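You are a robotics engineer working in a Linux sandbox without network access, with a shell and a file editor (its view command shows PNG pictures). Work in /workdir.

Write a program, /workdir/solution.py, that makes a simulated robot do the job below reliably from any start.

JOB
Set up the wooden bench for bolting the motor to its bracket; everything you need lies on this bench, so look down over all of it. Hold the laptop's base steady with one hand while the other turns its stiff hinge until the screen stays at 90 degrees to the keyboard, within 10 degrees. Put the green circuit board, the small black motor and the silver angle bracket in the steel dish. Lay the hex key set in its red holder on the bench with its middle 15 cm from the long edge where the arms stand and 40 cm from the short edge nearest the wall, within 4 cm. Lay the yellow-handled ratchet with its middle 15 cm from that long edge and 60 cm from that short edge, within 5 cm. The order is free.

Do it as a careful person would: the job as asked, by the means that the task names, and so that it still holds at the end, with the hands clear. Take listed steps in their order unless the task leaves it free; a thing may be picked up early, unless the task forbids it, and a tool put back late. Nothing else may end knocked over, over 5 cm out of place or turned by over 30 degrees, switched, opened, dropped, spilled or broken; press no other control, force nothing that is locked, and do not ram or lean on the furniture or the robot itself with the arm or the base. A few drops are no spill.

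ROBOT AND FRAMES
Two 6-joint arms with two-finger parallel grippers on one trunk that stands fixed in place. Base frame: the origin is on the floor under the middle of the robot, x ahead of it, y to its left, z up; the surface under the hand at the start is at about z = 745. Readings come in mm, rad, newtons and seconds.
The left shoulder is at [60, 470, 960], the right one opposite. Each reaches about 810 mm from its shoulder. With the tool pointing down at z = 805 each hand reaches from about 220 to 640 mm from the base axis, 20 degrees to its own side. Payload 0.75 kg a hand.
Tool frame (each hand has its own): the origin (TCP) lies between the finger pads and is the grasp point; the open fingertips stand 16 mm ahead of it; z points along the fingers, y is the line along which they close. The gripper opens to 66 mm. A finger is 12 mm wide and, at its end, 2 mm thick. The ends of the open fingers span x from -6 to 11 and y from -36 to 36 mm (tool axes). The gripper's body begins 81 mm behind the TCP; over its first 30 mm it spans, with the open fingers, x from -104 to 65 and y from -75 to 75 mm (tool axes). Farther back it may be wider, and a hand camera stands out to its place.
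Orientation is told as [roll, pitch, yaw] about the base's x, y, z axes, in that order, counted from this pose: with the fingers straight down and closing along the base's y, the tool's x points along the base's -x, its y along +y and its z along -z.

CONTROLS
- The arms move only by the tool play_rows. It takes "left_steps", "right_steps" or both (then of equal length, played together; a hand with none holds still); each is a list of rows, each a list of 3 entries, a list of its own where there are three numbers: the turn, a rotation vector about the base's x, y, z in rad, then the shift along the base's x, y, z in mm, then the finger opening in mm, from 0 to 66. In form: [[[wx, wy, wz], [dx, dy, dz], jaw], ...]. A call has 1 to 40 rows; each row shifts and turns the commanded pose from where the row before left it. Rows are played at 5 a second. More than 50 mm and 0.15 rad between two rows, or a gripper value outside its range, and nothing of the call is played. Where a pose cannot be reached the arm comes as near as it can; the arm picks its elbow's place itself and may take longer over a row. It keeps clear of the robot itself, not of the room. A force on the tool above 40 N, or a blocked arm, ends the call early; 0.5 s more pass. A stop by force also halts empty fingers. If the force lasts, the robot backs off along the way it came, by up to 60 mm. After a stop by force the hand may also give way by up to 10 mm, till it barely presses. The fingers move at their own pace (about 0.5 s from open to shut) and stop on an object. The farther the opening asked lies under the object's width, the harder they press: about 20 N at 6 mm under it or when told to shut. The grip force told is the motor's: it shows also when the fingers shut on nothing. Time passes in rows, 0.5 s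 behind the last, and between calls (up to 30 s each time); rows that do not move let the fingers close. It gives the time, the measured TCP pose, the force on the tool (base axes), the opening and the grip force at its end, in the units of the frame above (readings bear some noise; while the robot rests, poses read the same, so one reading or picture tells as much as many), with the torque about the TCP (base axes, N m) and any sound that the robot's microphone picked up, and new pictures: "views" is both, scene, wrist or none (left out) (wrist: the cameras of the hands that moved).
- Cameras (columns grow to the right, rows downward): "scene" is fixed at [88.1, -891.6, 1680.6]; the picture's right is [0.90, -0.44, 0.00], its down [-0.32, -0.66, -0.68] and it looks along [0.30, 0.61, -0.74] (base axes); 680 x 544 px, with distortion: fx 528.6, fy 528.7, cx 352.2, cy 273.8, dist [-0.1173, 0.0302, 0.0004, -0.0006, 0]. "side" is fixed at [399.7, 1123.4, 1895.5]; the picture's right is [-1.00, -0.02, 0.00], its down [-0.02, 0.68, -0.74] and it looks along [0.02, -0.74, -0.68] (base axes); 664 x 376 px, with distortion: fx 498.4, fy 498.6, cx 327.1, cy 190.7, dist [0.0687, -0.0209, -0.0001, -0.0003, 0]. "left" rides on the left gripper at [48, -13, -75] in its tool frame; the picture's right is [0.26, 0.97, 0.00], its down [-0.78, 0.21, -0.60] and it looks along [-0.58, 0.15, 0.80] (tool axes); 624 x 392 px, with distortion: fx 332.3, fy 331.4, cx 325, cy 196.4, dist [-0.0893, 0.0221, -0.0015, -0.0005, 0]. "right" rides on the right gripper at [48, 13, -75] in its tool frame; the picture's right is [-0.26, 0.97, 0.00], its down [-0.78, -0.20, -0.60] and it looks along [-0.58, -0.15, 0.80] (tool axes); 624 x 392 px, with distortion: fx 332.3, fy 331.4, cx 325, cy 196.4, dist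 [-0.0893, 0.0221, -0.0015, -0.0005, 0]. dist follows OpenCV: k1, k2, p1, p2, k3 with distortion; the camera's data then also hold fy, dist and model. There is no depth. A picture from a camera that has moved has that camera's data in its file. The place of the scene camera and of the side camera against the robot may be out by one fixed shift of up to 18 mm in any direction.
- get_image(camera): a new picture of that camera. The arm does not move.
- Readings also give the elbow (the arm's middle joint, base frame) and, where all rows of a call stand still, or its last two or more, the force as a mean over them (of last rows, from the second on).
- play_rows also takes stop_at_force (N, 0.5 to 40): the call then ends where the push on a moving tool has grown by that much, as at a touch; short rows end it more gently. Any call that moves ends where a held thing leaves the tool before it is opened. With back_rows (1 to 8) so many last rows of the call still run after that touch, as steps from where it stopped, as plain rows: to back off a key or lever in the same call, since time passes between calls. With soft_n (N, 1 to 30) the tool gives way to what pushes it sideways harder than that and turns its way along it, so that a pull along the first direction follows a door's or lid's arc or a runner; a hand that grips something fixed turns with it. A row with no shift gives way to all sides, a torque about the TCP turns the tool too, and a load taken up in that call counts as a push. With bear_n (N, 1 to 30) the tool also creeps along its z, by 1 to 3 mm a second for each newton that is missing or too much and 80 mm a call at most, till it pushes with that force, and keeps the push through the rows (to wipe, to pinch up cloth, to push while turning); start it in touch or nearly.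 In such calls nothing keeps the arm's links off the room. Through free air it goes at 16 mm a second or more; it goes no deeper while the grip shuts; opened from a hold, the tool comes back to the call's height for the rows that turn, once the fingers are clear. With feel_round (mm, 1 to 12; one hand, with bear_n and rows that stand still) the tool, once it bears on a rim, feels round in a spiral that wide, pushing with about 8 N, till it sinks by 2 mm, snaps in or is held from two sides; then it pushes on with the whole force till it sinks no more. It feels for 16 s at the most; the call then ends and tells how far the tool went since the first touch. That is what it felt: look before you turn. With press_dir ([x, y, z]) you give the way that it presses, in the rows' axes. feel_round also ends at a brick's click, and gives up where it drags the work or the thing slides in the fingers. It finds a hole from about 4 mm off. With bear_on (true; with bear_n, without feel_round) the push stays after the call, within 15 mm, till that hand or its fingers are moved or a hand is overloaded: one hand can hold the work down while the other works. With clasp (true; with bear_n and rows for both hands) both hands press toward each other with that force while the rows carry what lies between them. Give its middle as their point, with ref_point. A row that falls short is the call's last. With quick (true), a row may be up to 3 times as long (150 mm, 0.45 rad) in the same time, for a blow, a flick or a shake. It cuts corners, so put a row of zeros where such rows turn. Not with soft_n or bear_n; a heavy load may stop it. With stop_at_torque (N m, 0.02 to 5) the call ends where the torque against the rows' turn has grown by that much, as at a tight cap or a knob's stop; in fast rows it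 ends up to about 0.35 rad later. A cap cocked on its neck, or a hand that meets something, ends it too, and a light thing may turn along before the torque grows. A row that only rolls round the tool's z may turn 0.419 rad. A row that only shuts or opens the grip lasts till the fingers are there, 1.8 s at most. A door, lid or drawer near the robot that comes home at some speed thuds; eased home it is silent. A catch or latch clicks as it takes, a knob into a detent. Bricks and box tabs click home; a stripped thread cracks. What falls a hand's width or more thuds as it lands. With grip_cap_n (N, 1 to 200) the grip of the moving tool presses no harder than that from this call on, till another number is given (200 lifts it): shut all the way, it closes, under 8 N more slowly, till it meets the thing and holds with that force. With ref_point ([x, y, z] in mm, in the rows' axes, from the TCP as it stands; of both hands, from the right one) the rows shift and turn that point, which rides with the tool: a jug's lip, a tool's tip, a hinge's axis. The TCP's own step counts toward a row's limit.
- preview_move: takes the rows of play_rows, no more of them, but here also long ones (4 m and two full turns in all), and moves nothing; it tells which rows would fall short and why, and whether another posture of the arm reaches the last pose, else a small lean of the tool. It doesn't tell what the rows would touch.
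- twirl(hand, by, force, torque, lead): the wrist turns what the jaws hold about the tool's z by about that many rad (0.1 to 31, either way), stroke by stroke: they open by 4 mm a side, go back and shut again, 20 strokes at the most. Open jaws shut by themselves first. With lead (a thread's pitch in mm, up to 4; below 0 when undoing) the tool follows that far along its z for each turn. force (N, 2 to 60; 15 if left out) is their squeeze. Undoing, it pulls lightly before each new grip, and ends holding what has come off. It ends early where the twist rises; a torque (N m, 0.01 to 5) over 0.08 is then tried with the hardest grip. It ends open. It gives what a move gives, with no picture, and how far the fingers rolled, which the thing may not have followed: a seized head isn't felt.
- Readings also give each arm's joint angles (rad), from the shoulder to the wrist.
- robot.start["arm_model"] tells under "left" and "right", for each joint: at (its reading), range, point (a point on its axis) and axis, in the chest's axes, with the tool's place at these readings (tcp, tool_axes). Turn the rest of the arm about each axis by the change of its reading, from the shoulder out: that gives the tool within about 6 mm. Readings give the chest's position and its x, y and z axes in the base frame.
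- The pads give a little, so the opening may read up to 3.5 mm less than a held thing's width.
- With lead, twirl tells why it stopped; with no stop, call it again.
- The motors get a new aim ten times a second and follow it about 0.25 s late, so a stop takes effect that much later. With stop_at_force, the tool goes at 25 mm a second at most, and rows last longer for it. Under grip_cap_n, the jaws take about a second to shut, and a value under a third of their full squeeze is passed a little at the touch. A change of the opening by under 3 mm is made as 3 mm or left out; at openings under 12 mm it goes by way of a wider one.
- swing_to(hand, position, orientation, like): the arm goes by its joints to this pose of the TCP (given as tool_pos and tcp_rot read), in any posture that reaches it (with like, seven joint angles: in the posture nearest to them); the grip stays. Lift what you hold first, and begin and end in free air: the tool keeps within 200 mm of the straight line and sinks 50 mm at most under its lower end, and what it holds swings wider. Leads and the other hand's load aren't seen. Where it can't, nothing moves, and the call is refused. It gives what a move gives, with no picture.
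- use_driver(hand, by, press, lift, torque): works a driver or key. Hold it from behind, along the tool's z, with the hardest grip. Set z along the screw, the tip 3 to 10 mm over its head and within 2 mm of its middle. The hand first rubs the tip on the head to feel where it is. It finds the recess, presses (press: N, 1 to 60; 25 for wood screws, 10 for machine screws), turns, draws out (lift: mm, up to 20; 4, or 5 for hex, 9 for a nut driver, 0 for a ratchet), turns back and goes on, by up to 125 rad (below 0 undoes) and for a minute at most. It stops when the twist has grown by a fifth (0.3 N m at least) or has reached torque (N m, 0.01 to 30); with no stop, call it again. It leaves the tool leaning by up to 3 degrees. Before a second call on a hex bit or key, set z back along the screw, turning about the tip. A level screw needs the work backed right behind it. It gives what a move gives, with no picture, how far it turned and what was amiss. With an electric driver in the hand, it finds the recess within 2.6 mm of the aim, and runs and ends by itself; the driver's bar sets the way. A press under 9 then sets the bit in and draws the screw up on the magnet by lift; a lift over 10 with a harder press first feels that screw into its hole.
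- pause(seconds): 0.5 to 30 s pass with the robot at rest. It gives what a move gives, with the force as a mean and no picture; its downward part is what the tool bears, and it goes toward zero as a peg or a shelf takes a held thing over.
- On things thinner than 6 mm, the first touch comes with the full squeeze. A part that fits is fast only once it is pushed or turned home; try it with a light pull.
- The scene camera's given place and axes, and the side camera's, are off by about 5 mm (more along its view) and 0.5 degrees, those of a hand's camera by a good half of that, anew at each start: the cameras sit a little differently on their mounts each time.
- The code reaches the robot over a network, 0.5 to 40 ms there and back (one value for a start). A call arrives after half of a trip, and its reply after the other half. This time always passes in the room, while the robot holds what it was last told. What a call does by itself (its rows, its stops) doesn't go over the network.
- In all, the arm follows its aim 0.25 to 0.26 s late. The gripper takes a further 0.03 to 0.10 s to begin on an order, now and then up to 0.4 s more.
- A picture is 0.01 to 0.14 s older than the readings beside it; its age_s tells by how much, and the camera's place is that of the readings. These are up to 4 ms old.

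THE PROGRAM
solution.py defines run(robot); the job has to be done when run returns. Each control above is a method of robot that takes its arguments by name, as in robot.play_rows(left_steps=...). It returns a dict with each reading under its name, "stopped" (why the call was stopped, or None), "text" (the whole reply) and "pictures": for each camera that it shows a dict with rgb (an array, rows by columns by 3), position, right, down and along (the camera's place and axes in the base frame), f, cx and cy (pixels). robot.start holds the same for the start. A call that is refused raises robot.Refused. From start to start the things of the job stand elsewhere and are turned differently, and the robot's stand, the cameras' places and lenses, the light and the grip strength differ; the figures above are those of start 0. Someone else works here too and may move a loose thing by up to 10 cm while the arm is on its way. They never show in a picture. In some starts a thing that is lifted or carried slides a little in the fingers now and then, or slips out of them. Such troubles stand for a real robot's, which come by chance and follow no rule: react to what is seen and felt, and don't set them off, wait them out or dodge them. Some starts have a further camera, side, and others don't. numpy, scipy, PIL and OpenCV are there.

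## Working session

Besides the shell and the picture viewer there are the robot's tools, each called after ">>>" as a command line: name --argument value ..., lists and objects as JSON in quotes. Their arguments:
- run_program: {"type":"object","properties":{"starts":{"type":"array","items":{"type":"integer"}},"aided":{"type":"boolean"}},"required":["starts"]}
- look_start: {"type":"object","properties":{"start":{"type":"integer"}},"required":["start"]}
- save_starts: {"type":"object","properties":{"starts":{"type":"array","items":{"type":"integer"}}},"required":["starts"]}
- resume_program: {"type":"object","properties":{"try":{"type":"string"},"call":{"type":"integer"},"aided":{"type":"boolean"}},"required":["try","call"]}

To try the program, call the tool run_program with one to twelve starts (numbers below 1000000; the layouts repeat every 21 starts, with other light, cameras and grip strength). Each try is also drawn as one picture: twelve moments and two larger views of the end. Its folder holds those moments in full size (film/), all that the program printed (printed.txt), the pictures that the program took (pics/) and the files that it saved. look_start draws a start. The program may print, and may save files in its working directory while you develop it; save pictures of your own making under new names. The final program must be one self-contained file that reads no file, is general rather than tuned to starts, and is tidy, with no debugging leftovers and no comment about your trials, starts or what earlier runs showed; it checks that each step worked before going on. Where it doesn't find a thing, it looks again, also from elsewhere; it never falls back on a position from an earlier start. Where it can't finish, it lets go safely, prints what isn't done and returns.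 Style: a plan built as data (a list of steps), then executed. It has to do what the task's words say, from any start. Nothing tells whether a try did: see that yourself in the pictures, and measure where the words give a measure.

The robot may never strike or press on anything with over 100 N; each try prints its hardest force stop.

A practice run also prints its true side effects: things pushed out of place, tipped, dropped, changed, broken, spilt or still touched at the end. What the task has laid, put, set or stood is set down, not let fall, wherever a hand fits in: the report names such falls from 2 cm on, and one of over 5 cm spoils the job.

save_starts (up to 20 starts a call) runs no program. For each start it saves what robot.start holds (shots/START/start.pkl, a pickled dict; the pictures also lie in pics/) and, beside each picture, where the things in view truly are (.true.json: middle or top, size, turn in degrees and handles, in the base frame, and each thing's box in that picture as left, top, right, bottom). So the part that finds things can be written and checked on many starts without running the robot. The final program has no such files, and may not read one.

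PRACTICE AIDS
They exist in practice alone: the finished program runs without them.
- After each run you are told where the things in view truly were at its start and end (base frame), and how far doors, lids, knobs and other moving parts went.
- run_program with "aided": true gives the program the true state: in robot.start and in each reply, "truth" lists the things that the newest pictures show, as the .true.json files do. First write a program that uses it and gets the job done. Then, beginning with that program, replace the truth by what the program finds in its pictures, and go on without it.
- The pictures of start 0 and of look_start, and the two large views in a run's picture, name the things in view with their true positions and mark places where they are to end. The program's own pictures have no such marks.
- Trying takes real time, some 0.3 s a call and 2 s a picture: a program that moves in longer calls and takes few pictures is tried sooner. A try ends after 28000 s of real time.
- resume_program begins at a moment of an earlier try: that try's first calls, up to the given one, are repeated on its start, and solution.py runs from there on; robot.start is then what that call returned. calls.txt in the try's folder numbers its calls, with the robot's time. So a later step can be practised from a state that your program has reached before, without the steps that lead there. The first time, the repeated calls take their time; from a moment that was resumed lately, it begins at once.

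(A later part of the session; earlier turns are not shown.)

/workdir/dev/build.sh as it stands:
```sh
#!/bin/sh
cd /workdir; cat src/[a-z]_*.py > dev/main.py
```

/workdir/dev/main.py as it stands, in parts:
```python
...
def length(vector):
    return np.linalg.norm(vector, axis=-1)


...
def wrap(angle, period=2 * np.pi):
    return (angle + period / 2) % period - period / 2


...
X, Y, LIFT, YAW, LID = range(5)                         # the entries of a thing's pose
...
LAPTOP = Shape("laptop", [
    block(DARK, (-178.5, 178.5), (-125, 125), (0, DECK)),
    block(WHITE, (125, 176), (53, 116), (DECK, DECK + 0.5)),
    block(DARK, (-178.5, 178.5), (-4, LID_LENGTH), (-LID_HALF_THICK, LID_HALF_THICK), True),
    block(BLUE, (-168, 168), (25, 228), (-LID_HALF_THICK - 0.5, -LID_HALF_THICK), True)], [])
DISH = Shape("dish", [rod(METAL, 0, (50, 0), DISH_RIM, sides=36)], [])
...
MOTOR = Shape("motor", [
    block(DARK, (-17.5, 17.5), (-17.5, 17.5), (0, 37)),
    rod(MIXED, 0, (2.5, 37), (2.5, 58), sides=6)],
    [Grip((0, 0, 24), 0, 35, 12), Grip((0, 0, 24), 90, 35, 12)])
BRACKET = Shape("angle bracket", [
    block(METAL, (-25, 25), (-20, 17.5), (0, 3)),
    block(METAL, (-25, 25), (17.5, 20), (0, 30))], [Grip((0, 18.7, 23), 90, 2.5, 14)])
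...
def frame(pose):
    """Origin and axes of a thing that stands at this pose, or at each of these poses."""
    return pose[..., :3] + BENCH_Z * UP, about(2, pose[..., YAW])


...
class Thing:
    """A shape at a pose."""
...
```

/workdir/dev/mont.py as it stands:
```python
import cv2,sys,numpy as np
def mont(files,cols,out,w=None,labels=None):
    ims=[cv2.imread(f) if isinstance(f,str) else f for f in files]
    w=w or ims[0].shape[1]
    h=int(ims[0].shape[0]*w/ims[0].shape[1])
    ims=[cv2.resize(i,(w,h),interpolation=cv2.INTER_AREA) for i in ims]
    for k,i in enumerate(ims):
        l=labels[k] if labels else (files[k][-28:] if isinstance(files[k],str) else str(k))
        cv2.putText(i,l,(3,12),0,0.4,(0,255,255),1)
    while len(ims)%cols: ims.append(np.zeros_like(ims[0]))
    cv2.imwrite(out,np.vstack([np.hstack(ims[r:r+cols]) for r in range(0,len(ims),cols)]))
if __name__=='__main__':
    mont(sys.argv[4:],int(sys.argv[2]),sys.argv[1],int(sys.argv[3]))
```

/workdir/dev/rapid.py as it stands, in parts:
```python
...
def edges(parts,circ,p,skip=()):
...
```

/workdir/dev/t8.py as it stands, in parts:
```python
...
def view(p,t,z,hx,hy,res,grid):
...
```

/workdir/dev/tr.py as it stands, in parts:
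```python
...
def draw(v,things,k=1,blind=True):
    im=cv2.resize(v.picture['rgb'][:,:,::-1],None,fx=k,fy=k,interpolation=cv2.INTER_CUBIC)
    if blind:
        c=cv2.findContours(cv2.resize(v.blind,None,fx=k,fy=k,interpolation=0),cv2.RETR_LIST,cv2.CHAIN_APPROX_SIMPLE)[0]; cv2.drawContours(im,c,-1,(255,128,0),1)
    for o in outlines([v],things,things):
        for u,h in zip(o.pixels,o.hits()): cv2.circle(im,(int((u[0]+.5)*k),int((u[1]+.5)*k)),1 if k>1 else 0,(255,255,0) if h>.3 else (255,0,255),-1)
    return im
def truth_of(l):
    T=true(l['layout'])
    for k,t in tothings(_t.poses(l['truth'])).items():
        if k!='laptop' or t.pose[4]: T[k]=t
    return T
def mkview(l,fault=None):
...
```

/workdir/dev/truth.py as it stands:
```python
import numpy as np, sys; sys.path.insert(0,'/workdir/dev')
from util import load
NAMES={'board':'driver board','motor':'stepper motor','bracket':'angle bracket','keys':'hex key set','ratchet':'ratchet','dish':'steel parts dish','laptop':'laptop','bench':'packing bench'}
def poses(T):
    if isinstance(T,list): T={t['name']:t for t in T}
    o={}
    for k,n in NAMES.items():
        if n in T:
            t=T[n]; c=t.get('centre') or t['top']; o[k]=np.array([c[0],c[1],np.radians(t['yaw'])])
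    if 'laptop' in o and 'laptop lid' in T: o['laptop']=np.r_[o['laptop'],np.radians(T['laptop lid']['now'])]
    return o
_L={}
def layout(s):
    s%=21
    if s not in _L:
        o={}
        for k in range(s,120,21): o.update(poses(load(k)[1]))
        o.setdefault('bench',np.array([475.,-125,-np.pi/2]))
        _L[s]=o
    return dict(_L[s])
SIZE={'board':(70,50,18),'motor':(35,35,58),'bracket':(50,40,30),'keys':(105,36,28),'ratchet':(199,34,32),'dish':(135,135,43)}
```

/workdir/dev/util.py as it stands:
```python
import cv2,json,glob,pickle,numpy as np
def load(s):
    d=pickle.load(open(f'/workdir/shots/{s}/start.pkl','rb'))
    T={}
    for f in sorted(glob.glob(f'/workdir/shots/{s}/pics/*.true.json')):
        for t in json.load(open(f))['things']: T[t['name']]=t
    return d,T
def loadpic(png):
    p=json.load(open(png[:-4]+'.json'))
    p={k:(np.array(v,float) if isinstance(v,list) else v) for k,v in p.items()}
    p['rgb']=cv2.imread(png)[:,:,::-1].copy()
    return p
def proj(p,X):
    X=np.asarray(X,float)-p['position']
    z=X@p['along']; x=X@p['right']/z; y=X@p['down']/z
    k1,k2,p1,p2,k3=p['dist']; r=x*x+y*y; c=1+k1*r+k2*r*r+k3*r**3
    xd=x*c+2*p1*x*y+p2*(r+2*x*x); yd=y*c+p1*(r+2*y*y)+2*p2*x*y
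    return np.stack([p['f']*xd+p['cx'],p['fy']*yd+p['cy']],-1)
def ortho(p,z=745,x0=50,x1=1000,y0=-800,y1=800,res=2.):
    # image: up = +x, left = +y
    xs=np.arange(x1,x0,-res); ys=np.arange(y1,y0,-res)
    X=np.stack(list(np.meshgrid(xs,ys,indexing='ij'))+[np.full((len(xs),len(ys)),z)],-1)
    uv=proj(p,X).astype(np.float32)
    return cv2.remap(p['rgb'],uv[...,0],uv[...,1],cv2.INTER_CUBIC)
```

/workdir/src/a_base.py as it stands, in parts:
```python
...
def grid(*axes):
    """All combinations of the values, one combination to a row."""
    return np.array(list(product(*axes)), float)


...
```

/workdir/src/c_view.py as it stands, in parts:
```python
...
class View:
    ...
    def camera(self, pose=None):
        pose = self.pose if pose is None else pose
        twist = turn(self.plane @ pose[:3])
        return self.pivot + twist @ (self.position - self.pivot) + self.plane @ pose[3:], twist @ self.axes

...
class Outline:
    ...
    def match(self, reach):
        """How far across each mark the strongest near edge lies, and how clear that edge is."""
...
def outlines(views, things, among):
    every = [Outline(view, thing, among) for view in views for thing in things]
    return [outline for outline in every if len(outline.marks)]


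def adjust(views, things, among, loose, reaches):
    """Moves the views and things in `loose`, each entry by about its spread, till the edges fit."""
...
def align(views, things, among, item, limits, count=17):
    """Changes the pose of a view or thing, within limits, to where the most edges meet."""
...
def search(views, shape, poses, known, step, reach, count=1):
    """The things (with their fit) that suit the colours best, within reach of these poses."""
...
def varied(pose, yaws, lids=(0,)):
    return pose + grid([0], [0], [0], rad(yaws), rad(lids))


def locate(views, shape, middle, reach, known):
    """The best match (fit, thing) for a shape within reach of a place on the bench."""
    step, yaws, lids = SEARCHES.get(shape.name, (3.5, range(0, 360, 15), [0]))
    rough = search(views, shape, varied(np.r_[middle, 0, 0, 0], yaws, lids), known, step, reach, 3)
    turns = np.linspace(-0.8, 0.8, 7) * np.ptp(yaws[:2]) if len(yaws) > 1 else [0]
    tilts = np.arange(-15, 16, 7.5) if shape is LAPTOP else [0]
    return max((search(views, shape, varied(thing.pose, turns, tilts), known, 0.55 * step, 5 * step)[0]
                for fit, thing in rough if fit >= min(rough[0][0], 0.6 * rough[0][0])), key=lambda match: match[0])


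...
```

```bash
cd /workdir; export OMP_NUM_THREADS=1 OPENBLAS_NUM_THREADS=1; python - <<'E'
p='src/c_view.py'; s=open(p).read()
a=s.index("def locate(")
s=s[:a]+'''def leeway(shape, mm):
    """Spreads for the pose of a thing that stands on the bench, known to about so many mm."""
    return mm * np.array([1, 1, 0, 0.01 * (shape is not DISH), 0.015 * (shape is LAPTOP)])


def locate(views, shape, middle, reach, known):
    """The best match (fit, thing) for a shape within reach of a place (x, y, lift)."""
    step, yaws, lids = SEARCHES.get(shape.name, (3.5, range(0, 360, 15), [0]))
    rough = search(views, shape, varied(np.r_[middle, 0, 0], yaws, lids), known, step, reach, 3)
    turns = np.linspace(-0.8, 0.8, 7) * np.ptp(yaws[:2]) if len(yaws) > 1 else [0]
    tilts = np.arange(-15, 16, 7.5) if shape is LAPTOP else [0]
    return max((search(views, shape, varied(thing.pose, turns, tilts), known, 0.55 * step, 5 * step)[0]
                for fit, thing in rough if fit >= min(rough[0][0], 0.6 * rough[0][0])), key=lambda match: match[0])


def sharpness(views, things, among):
    """The share of these things' edges that the pictures bear out."""
    hits = np.hstack([np.zeros(5)] + [outline.hits() for outline in outlines(views, things, among)])
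    return hits.mean()


def recognise(view, expected, reach, known):
    """The best match (fit, thing) in a close picture, which way round it lies told by its edges."""
    shape = expected.shape
    fit, found = locate([view], shape, expected.pose[:3], reach, known)
    flips = {DISH.name: [], MOTOR.name: [], BRACKET.name: [90, 180, 270]}.get(shape.name, [180])
    matches = [(fit, found)] + [search([view], shape, varied(pose, range(-18, 19, 6)), known, 2, 20)[0]
                                for pose in [*varied(found.pose, flips), expected.pose]]
    merits = []
    for fit, thing in matches:
        adjust([view], [thing], known + [thing], {thing: leeway(shape, 8) + [0, 0, 5, 0, 0]}, (9, 6, 4, 3))
        merits.append(fit + 0.7 * sharpness([view], [thing], known + [thing]))
        eye, _ = view.camera()
        sunk = expected.pose[LIFT] - thing.pose[LIFT]
        ray = frame(thing.pose)[0] - eye
        thing.pose[:3] += ray * sunk / ray[2]
    return matches[np.argmax(merits)]


SEARCHES = {"bench": (12, range(-60, 61, 4), [0]), "laptop": (11, range(0, 360, 10), [60, 95, 130]),
            "dish": (5, [0], [0]), "motor": (3.5, range(0, 90, 15), [0]),
            "ratchet": (4, range(0, 360, 10), [0])}


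'''
open(p,'w').write(s)
E
sh dev/build.sh; cat > dev/v12.py <<'E'
from tr import *
import time
REF={**pickle.load(open('dev/fits0.pkl','rb')),**pickle.load(open('dev/fits1.pkl','rb'))}
rng=np.random.default_rng(1)
def look(v,t,known):
    others=[k for k in known]
    if MODE=='a': align([v],others,others+[t],v,[.05]*3+[0]*3,11); adjust([v],others,others+[t],{v:[.01]*3+[4]*3},(9,6,4))
    fit,f=recognise(v,t,110,known); al=known+[f]
    adjust([v],al,al,{v:[.02]*3+[5]*3,f:leeway(f.shape,20)},(12,9,7,5,4,3) if MODE=='b' else (7,5,4,3))
    return fit,f
MODE=sys.argv[2]; R=[]
for f in sorted(glob.glob('runs/013_*/log.pkl'))[int(sys.argv[1])::2]:
    L=pickle.load(open(f,'rb')); F={}; st=f.split('_start')[1][:-8]; txt=''
    for i,l in enumerate(L):
        c=l['cam']
        if c not in('left','right'): continue
        if l['tag']=='start': F[c]=REF[st,i][0]; continue
        T=truth_of(l); k=l['tag'].split()[-1]; v=mkview(l,F[c]); t0=time.time()
        N={n:Thing(t.shape,t.pose+rng.normal(size=5)*leeway(t.shape,2)*(n!='platform')) for n,t in T.items()}
        N[k].pose+=rng.normal(size=5)*[4,4,0,.1,0]
        fit,t=look(v,N[k],[x for n,x in N.items() if n!=k]); r=mkview(l,REF[st,i][0])
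        def rel(v,t):
            e,ax=v.camera(); o,a=frame(t.pose); g=o+a@(t.shape.grips[0].point if t.shape.grips else [0,0,20]); return (g-e)@ax@r.camera()[1].T
        d=rel(v,t)-rel(r,T[k]); dv=np.degrees(v.pose-r.pose); dy=np.degrees(wrap(t.pose[3]-T[k].pose[3]-(v.pose-r.pose)[2],{'motor':np.pi/2,'dish':1e-9,'keys':np.pi}.get(k,2*np.pi)))
        R.append((st,i,l['tag'],fit,d,dy,dv[:3],(v.pose-r.pose)[3:],time.time()-t0,REF[st,i][1])); F[c]=v.pose
pickle.dump(R,open(f'/tmp/r{MODE}{sys.argv[1]}.pkl','wb'))
E
cat > dev/v12r.py <<'E'
from tr import *
for m in sys.argv[1:]:
    R=sum((pickle.load(open(f'/tmp/r{m}{k}.pkl','rb')) for k in(0,1)),[])
    print(m,len(R),'xy',np.percentile([length(r[4][:2]) for r in R],[50,90]),'z',np.percentile([abs(r[4][2]) for r in R],[50,90]),'tilt',np.percentile([length(r[6][:2]) for r in R],[50,90]),'pos',np.percentile([length(r[7]) for r in R],[50,90]),'t',np.mean([r[8] for r in R]))
    for r in R:
        if length(r[4])>5 or abs(r[5])>5 or r[3]<.4: print('  ',r[0],r[1],r[2],f'fit {r[3]:.2f}',r[4],f'{r[5]:.0f}',r[6],r[7],f'ref {r[9]:.2f}')
E
for m in a b; do python dev/v12.py 0 $m & python dev/v12.py 1 $m; wait; done; python dev/v12r.py a b
```

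```text
Traceback (most recent call last):
  File "/workdir/dev/v12.py", line 21, in <module>
    fit,t=look(v,N[k],[x for n,x in N.items() if n!=k]); r=mkview(l,REF[st,i][0])
          ~~~~^^^^^^^^^^^^^^^^^^^^^^^^^^^^^^^^^^^^^^^^^
  File "/workdir/dev/v12.py", line 8, in look
    fit,f=recognise(v,t,110,known); al=known+[f]
          ~~~~~~~~~^^^^^^^^^^^^^^^
  File "/workdir/dev/main.py", line 524, in recognise
    for pose in [*varied(found.pose, flips), expected.pose]]
                  ~~~~~~^^^^^^^^^^^^^^^^^^^
  File "/workdir/dev/main.py", line 494, in varied
    return pose + grid([0], [0], [0], rad(yaws), rad(lids))
           ~~~~~^~~~~~~~~~~~~~~~~~~~~~~~~~~~~~~~~~~~~~~~~~~
ValueError: operands could not be broadcast together with shapes (5,) (0,) 
Traceback (most recent call last):
  File "/workdir/dev/v12.py", line 21, in <module>
    fit,t=look(v,N[k],[x for n,x in N.items() if n!=k]); r=mkview(l,REF[st,i][0])
          ~~~~^^^^^^^^^^^^^^^^^^^^^^^^^^^^^^^^^^^^^^^^^
  File "/workdir/dev/v12.py", line 8, in look
    fit,f=recognise(v,t,110,known); al=known+[f]
          ~~~~~~~~~^^^^^^^^^^^^^^^
  File "/workdir/dev/main.py", line 524, in recognise
    for pose in [*varied(found.pose, flips), expected.pose]]
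                  ~~~~~~^^^^^^^^^^^^^^^^^^^
  File "/workdir/dev/main.py", line 494, in varied
    return pose + grid([0], [0], [0], rad(yaws), rad(lids))
           ~~~~~^~~~~~~~~~~~~~~~~~~~~~~~~~~~~~~~~~~~~~~~~~~
ValueError: operands could not be broadcast together with shapes (5,) (0,) 
Traceback (most recent call last):
  File "/workdir/dev/v12.py", line 21, in <module>
    fit,t=look(v,N[k],[x for n,x in N.items() if n!=k]); r=mkview(l,REF[st,i][0])
          ~~~~^^^^^^^^^^^^^^^^^^^^^^^^^^^^^^^^^^^^^^^^^
  File "/workdir/dev/v12.py", line 8, in look
    fit,f=recognise(v,t,110,known); al=known+[f]
          ~~~~~~~~~^^^^^^^^^^^^^^^
  File "/workdir/dev/main.py", line 524, in recognise
    for pose in [*varied(found.pose, flips), expected.pose]]
                  ~~~~~~^^^^^^^^^^^^^^^^^^^
  File "/workdir/dev/main.py", line 494, in varied
    return pose + grid([0], [0], [0], rad(yaws), rad(lids))
           ~~~~~^~~~~~~~~~~~~~~~~~~~~~~~~~~~~~~~~~~~~~~~~~~
ValueError: operands could not be broadcast together with shapes (5,) (0,) 
Traceback (most recent call last):
  File "/workdir/dev/v12.py", line 21, in <module>
    fit,t=look(v,N[k],[x for n,x in N.items() if n!=k]); r=mkview(l,REF[st,i][0])
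          ~~~~^^^^^^^^^^^^^^^^^^^^^^^^^^^^^^^^^^^^^^^^^
  File "/workdir/dev/v12.py", line 8, in look
    fit,f=recognise(v,t,110,known); al=known+[f]
          ~~~~~~~~~^^^^^^^^^^^^^^^
  File "/workdir/dev/main.py", line 524, in recognise
    for pose in [*varied(found.pose, flips), expected.pose]]
                  ~~~~~~^^^^^^^^^^^^^^^^^^^
  File "/workdir/dev/main.py", line 494, in varied
    return pose + grid([0], [0], [0], rad(yaws), rad(lids))
           ~~~~~^~~~~~~~~~~~~~~~~~~~~~~~~~~~~~~~~~~~~~~~~~~
ValueError: operands could not be broadcast together with shapes (5,) (0,) 
Traceback (most recent call last):
  File "/workdir/dev/v12r.py", line 3, in <module>
    R=sum((pickle.load(open(f'/tmp/r{m}{k}.pkl','rb')) for k in(0,1)),[])
  File "/workdir/dev/v12r.py", line 3, in <genexpr>
    R=sum((pickle.load(open(f'/tmp/r{m}{k}.pkl','rb')) for k in(0,1)),[])
                       ~~~~^^^^^^^^^^^^^^^^^^^^^^^^^^
FileNotFoundError: [Errno 2] No such file or directory: '/tmp/ra0.pkl'
```

```bash
cd /workdir; export OMP_NUM_THREADS=1 OPENBLAS_NUM_THREADS=1; sed -i 's/    return np.array(list(product(\*axes)), float)/    return np.array(list(product(*axes)), float).reshape(-1, len(axes))/' src/a_base.py; sh dev/build.sh; for m in a b; do python dev/v12.py 0 $m & python dev/v12.py 1 $m; wait; done; python dev/v12r.py a b
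```

```text
a 115 xy [ 1.1 14.9] z [ 1.2 11.5] tilt [1.1 4. ] pos [ 7.5 18. ] t 0.901532388770062
   0 9 look ratchet fit 0.58 [-0.5  1.6 -9.3] 2 [ 1.5 -2.7 -1.1] [5.5 0.2 9.4] ref 0.62
   113 8 hover dish fit 0.00 [ 111.7 -114.6   -5.2] 0 [ 0.1 -2.1 -0.9] [ 1.6 -4.4 -0.1] ref 0.90
   17 6 look bracket fit 0.06 [ 79.2 -90.7  -3.5] -63 [-0.1  0.3 -0.5] [ 1.3 -2.3  4.2] ref 0.47
   17 7 hover bracket fit 0.56 [  69.2 -151.6    3.1] 175 [ 1.2  0.2 -2.2] [-5.1 -0.4 -0.9] ref 0.55
   17 9 hover keys fit 0.56 [15.6  0.7 -2. ] 0 [ 0.2  0.  -0.1] [-7.1  4.3  2. ] ref 0.64
   17 10 look dish fit 0.00 [133.8  65.3 -14.4] 0 [-1.5 -4.2  0. ] [-17.1   7.2   5.8] ref 0.73
   17 11 hover dish fit 0.00 [ 149.8 -135.3  -14.4] 0 [-0.7 -2.5 -2.5] [-15.8   6.4   4.9] ref 0.75
   17 14 look ratchet fit 0.35 [-8.   3.8  9.5] 0 [-2.7  0.7 -0.8] [ -1.4   7.  -10.7] ref 0.68
   17 15 hover ratchet fit 0.29 [-4.3  2.3  5.2] 0 [-1.5  0.2 -0.6] [-1.8  7.5 -5.3] ref 0.65
   20 7 look dish fit 0.77 [ -1.8   2.9 -13.5] -0 [-0.3 -1.1 -1.2] [ -2.  -17.8  14.1] ref 0.87
   20 8 hover dish fit 0.00 [-114.4  136.7  -13.5] 0 [-0.2 -0.  -1.9] [  1.5 -15.1  13.7] ref 0.84
   3 6 look keys fit 0.71 [2.1 7.3 5.9] -0 [-1.9 -1.8  1.3] [ 6.4 -2.7 -7.4] ref 0.66
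   3 7 hover keys fit 0.70 [ 9.  10.6 24.2] 1 [-5.6 -4.7 -0. ] [  6.8  -2.  -25.1] ref 0.66
   3 8 look dish fit 0.73 [-11.3 -17.   28.7] 0 [-3.7 -2.7  3. ] [-11.   20.  -30.5] ref 0.27
   3 9 hover dish fit 0.57 [-4.4 -6.2  4.9] -0 [-4.5 -4.   2.2] [-7.1  7.8 -6.7] ref 0.65
   3 12 look motor fit 0.77 [ 6.2 -2.6 -1.3] 1 [-0.  1. -1.] [2.3 3.1 1.9] ref 0.61
   79 7 hover bracket fit 0.86 [  0.3  -0.8 -14.3] 0 [ 1.1  6.8 -0.1] [-0.5 -4.3 14.2] ref 0.75
   79 8 look keys fit 0.79 [ 0.7  9.2 23.1] 1 [-0.6  8.2 -1.7] [ 11.6   6.4 -21.2] ref 0.71
   79 9 look dish fit 0.72 [-21.7  -4.7  13.6] -0 [-3.5  6.6 -2.7] [ 15.1  10.7 -10.8] ref 0.36
   79 10 hover dish fit 0.58 [-16.5  -3.9  11.9] 0 [-0.6  4.4 -0.1] [  4.8   5.3 -11.9] ref 0.49
   79 11 look motor fit -0.05 [-0.7  0.2  0.1] -4 [-1.  -1.3  0.1] [-1.5  5.3  0.1] ref 0.49
   79 12 look ratchet fit 0.04 [ 0.1 -0.  -0.7] 0 [ 0.2 -3.2 -3.4] [10.1  7.9  0. ] ref 0.52
   1 6 look keys fit 0.61 [ 1.4  2.1 11.5] -0 [1.  2.8 0.1] [  4.5  -2.  -11.6] ref 0.62
   1 8 look dish fit 0.00 [-96.7 -24.5   2.9] -0 [-0.2 -0.4 -0.4] [-0.1  3.2 -2.8] ref 0.65
   1 9 hover dish fit 0.10 [-98.9 -55.8  -0.3] 0 [-0.   0.1 -0.3] [ 4.4 -1.4 -0. ] ref 0.70
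   1 10 look bracket fit 0.56 [-1.3  1.5  5.1] -5 [ 2.3 -2.3  1.2] [-11.5   9.5  -2.7] ref 0.33
   1 14 look ratchet fit 0.62 [ 1.4  3.1 -4.2] 0 [ 2.1 -2.3 -0.3] [-2.9 -5.2  2.4] ref 0.60
   15 8 look motor fit 0.69 [ 0.7 -7.1 -3.5] -9 [-0.  -1.2 -0.4] [-0.7 -4.6  4.6] ref 0.43
   15 10 look keys fit 0.69 [-4.   1.9 -4.3] 0 [-0.5  1.3  0.7] [-17.2  -3.3   4.9] ref 0.39
   15 11 hover keys fit 0.53 [-3.   3.9 -2.7] 1 [-1.6 -2.2  1.8] [-10.1  -9.7   4.2] ref 0.55
   15 12 look ratchet fit 0.46 [  5.4   2.  -14.2] 1 [ 2.1 -0.7  0.7] [ -4.3 -16.9  13.2] ref 0.64
   15 13 hover ratchet fit 0.31 [ 4.7  1.6 -7.9] 2 [5.4 0.7 0.9] [ -6.4 -16.5   7.8] ref 0.59
   18 4 look board fit 0.39 [-1.8 -0.2  1.3] 0 [ 0.6 -0.2  1.6] [ 2.1 -9.9 -2.2] ref 0.70
   18 6 look keys fit 0.82 [-1.1  8.7  5.2] 0 [ 1.1 -1.   0.6] [ 2.5 -7.6 -5.2] ref 0.74
   18 9 look motor fit -0.22 [ 0.1 -1.1 -2.1] -0 [ 1.7 -1.9  3.9] [ 1.  10.8  3.4] ref 0.68
   27 9 look ratchet fit 0.54 [ 0.2 -1.4  5.3] -2 [ 1.6 -2.8 -0.1] [14.1 -7.7 -7.5] ref 0.44
   66 6 look keys fit 0.67 [7.6 3.7 1.8] -0 [ 0.3  0.9 -1.8] [  6.5 -11.9  -1.6] ref 0.70
   66 7 hover keys fit 0.67 [ 7.7  3.6 11.6] 0 [-4.   0.1 -0.6] [ 12.9  -1.  -12.3] ref 0.76
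   66 12 look motor fit 0.82 [-7.1  3.3  2. ] 1 [-0.1  0.7 -0.5] [ 5.  -5.3 -1.7] ref 0.57
   66 14 look ratchet fit 0.65 [-0.2 -2.2 -5.3] 1 [4.4 0.7 0.6] [ 5.3 -2.8  6.1] ref 0.64
   66 15 hover ratchet fit 0.45 [-0.6 -2.8 -8.7] 1 [ 8.4 -1.1 -1.3] [ 5.4 -2.2  7.6] ref 0.56
   93 8 look keys fit 0.69 [0.9 9.4 2.3] -0 [-0.4  0.8 -0.1] [ 4.5  0.1 -2.6] ref 0.65
   93 15 hover ratchet fit 0.35 [-2.5  0.6  5.6] -0 [-0.3 -2.2  2.3] [-8.4 -0.9 -5.3] ref 0.60
b 115 xy [ 0.9 15.1] z [ 1.2 11.7] tilt [1.  3.4] pos [ 7.6 17.5] t 0.9685659781746242
   113 8 hover dish fit 0.00 [ 137.  -124.8   -7.2] 0 [-0.4 -2.3 -1.7] [ 1.9 -2.1  0.1] ref 0.90
   113 10 hover bracket fit 0.37 [ 1.8  0.6 -2.1] 1 [-0.3  0.4 -0. ] [1.7 3.9 2.2] ref 0.73
   17 6 look bracket fit 0.05 [ 74.9 -85.8  -0.5] -63 [0.4 0.5 0.4] [ 5.5 -3.5  1.7] ref 0.47
   17 7 hover bracket fit 0.63 [  68.  -145.6    1.3] 172 [ 1.   0.3 -0.7] [-4.5 -5.4  0.8] ref 0.55
   17 9 hover keys fit 0.55 [13.6  1.4 -0.1] -0 [ 0.   0.  -0.2] [-8.1  1.8  0.1] ref 0.64
   17 10 look dish fit 0.00 [140.4 105.8  -4.7] -0 [-1.2 -1.7 -0.9] [-17.2   3.5   2.5] ref 0.73
   17 11 hover dish fit 0.00 [ 122.1 -138.5   -8.5] 0 [-1.4 -1.1 -0.9] [-15.8   2.8   1.5] ref 0.75
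   17 14 look ratchet fit 0.29 [-7.1  3.6  9.1] 0 [-0.2 -0.5 -0.2] [ 0.7  9.  -9.5] ref 0.68
   17 15 hover ratchet fit 0.27 [-2.9  1.7  3.6] 0 [-1. -0. -0.] [ 1.   7.  -3.7] ref 0.65
   20 6 look keys fit 0.76 [  0.3   0.7 -14.1] 0 [-1.5  0.1  0.3] [-8.5 -5.4 14.2] ref 0.69
   20 7 look dish fit 0.78 [ -9.7   7.5 -18.4] -0 [-2.6 -1.2 -2.8] [-9.6 -5.  20.1] ref 0.87
   20 8 hover dish fit 0.00 [-102.  -124.8  -22.6] -0 [-2.6 -1.3 -2. ] [-3.5 -0.9 16. ] ref 0.84
   3 6 look keys fit 0.69 [ 7.3  9.6 10.3] 0 [-2.3 -1.8  0.6] [  1.6  -1.6 -11.9] ref 0.66
   3 7 hover keys fit 0.71 [ 9.5 10.7 25.3] 0 [-6.4 -4.   0.1] [  3.1   1.4 -26.3] ref 0.66
   3 8 look dish fit 0.71 [-11.4 -17.1  28.7] -0 [-4.7 -3.5  2.7] [-15.3  24.3 -31.1] ref 0.27
   3 9 hover dish fit 0.56 [-5.4 -6.5  4.9] 0 [-5.9 -3.5  1.5] [-10.6  10.8  -7.3] ref 0.65
   3 12 look motor fit 0.77 [ 5.1 -2.3 -0.4] 0 [ 0.1  0.2 -1.3] [2.9 5.8 0.6] ref 0.61
   3 15 hover ratchet fit 0.51 [ 0.2 -2.9 -4.9] 0 [ 1.1  0.7 -1. ] [ 3.7 -4.5  4.7] ref 0.57
   79 8 look keys fit 0.66 [ 0.5 13.2 28.1] 1 [0.2 0.  0.5] [ 14.7  11.4 -28.1] ref 0.71
   79 9 look dish fit 0.72 [-20.6  -4.   15.7] -0 [-1.   1.8  0.5] [ 19.3  16.2 -14.8] ref 0.36
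   79 10 hover dish fit 0.58 [-14.8  -3.2  12.7] -0 [1.1 1.4 1.6] [  9.2   8.8 -12.2] ref 0.49
   79 11 look motor fit -0.04 [-0.6  0.3  0.2] -4 [-1.1 -1.  -0.4] [ 0.8  7.1 -0.1] ref 0.49
   79 12 look ratchet fit 0.05 [ 0.1 -0.  -0.7] -0 [-1.1 -0.7 -5. ] [12.4  9.6  0.5] ref 0.52
   1 4 look board fit 0.35 [0.  0.2 0.1] -0 [-0.1  0.2  0.4] [-3.2  1.8 -0.2] ref 0.80
   1 7 hover keys fit 0.55 [  7.7   9.4 -21.5] 0 [-0.3  0.4 -1.7] [  5.9 -13.   21.6] ref 0.72
   1 8 look dish fit 0.04 [-120.5  -94.2  -24. ] 0 [-3.7  0.1  0.7] [-2.3  8.8 10. ] ref 0.65
   1 9 hover dish fit -0.00 [ 126.7 -147.9  -17.4] 0 [-3.1 -1.2  0.5] [-5.1  9.3  5.1] ref 0.70
   1 10 look bracket fit 0.54 [-1.3  1.4  4.9] -5 [ 2.4 -2.2  1. ] [-10.3   8.7  -2.6] ref 0.33
   1 14 look ratchet fit 0.57 [-1.9 -3.   6.7] -0 [ 1.6  0.5 -2.5] [ 9.  -8.1 -7.3] ref 0.60
   1 15 hover ratchet fit 0.40 [-0.5 -0.7  2.4] -0 [ 1.4  0.4 -2.8] [ 7.9 -9.7 -2.4] ref 0.48
   15 4 look dish fit 0.67 [ 4.4 -2.9 -2.8] 0 [-0.9  0.9  0.6] [1.8 0.6 3.7] ref 0.69
   15 8 look motor fit 0.72 [  3.8 -14.5  -6.3] 0 [-2.9  0.9 -0.2] [3.5 2.8 1.4] ref 0.43
   15 9 hover motor fit 0.81 [  3.9 -11.5  -4.8] 4 [-3.   1.4  1.1] [5.8 0.  1.7] ref 0.47
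   15 10 look keys fit 0.67 [-4.  -0.9 -5.3] -1 [-3.7  4.   2.2] [-6.  10.4  9.3] ref 0.39
   15 11 hover keys fit 0.40 [-2.5  0.6 -3.2] -2 [-3.7  2.7  2.9] [-2.7 12.8  5. ] ref 0.55
   15 12 look ratchet fit 0.47 [ 3.7  1.5 -7.5] 1 [0.7 4.5 3.1] [7.6 3.1 8.5] ref 0.64
   15 13 hover ratchet fit 0.35 [ 0.8  0.2 -1.6] 0 [4.9 5.2 4.1] [9.  0.2 1.3] ref 0.59
   18 6 look keys fit 0.76 [ -1.3   1.1 -14.7] 0 [-0.3  2.1 -0.3] [-8.7 -9.2 15.3] ref 0.74
   18 9 look motor fit 0.01 [62.5  4.9 -4.8] 16 [ 2.5 -2.1  3.9] [-0.6  9.8  6.9] ref 0.68
   27 9 look ratchet fit 0.52 [ 1.  -1.6  6.8] -4 [ 0.1 -0.6 -1.2] [15.5 -8.9 -7.1] ref 0.44
   66 6 look keys fit 0.66 [ 7.5  3.8 -1. ] -0 [-0.1 -0.8  2.1] [ 1.7 -4.2  1. ] ref 0.70
   66 7 hover keys fit 0.64 [3.5 1.7 5.2] 0 [-3.4 -0.4  0.2] [ 8.2  7.  -6.1] ref 0.76
   66 15 hover ratchet fit 0.44 [-0.8 -1.9 -6.4] 1 [ 4.3 -0.6 -1.1] [ 5.6 -3.7  6. ] ref 0.56
   93 8 look keys fit 0.71 [0.9 9.4 2.5] -0 [-0.4  0.7 -0.1] [ 4.3 -0.2 -2.8] ref 0.65
   93 9 hover keys fit 0.66 [ 1.5 10.6  0.5] 0 [-0.1  1.5 -0.5] [ 7.2  2.3 -0.6] ref 0.73
   93 12 look motor fit 0.39 [-0.3  0.1  0.8] -0 [ 0.3 -0.4 -0.5] [-0.8 -0.6 -0.8] ref 0.72
   93 15 hover ratchet fit 0.37 [-1.2  0.3  3.1] -0 [ 0.4 -1.6  0.9] [-3.7 -1.1 -2.9] ref 0.60
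```

```bash
cd /workdir; export OMP_NUM_THREADS=1 OPENBLAS_NUM_THREADS=1; cat > dev/v13.py <<'E'
from tr import *
REF={**pickle.load(open('dev/fits0.pkl','rb')),**pickle.load(open('dev/fits1.pkl','rb'))}
ims=[]
for a in sys.argv[1:]:
    st,i=a.split(':'); l=pickle.load(open(f'runs/013_start{st}/log.pkl','rb'))[int(i)]; v=mkview(l,REF[st,int(i)][0]); ims.append(draw(v,list(truth_of(l).values()),2))
mont(ims,3,'dev/m.png',624,sys.argv[1:])
E
python dev/v13.py 3:6 3:7 79:8 17:9 66:7 93:8 18:9 79:11 79:12 17:6 17:14 15:8
```

```text
(no output)
```

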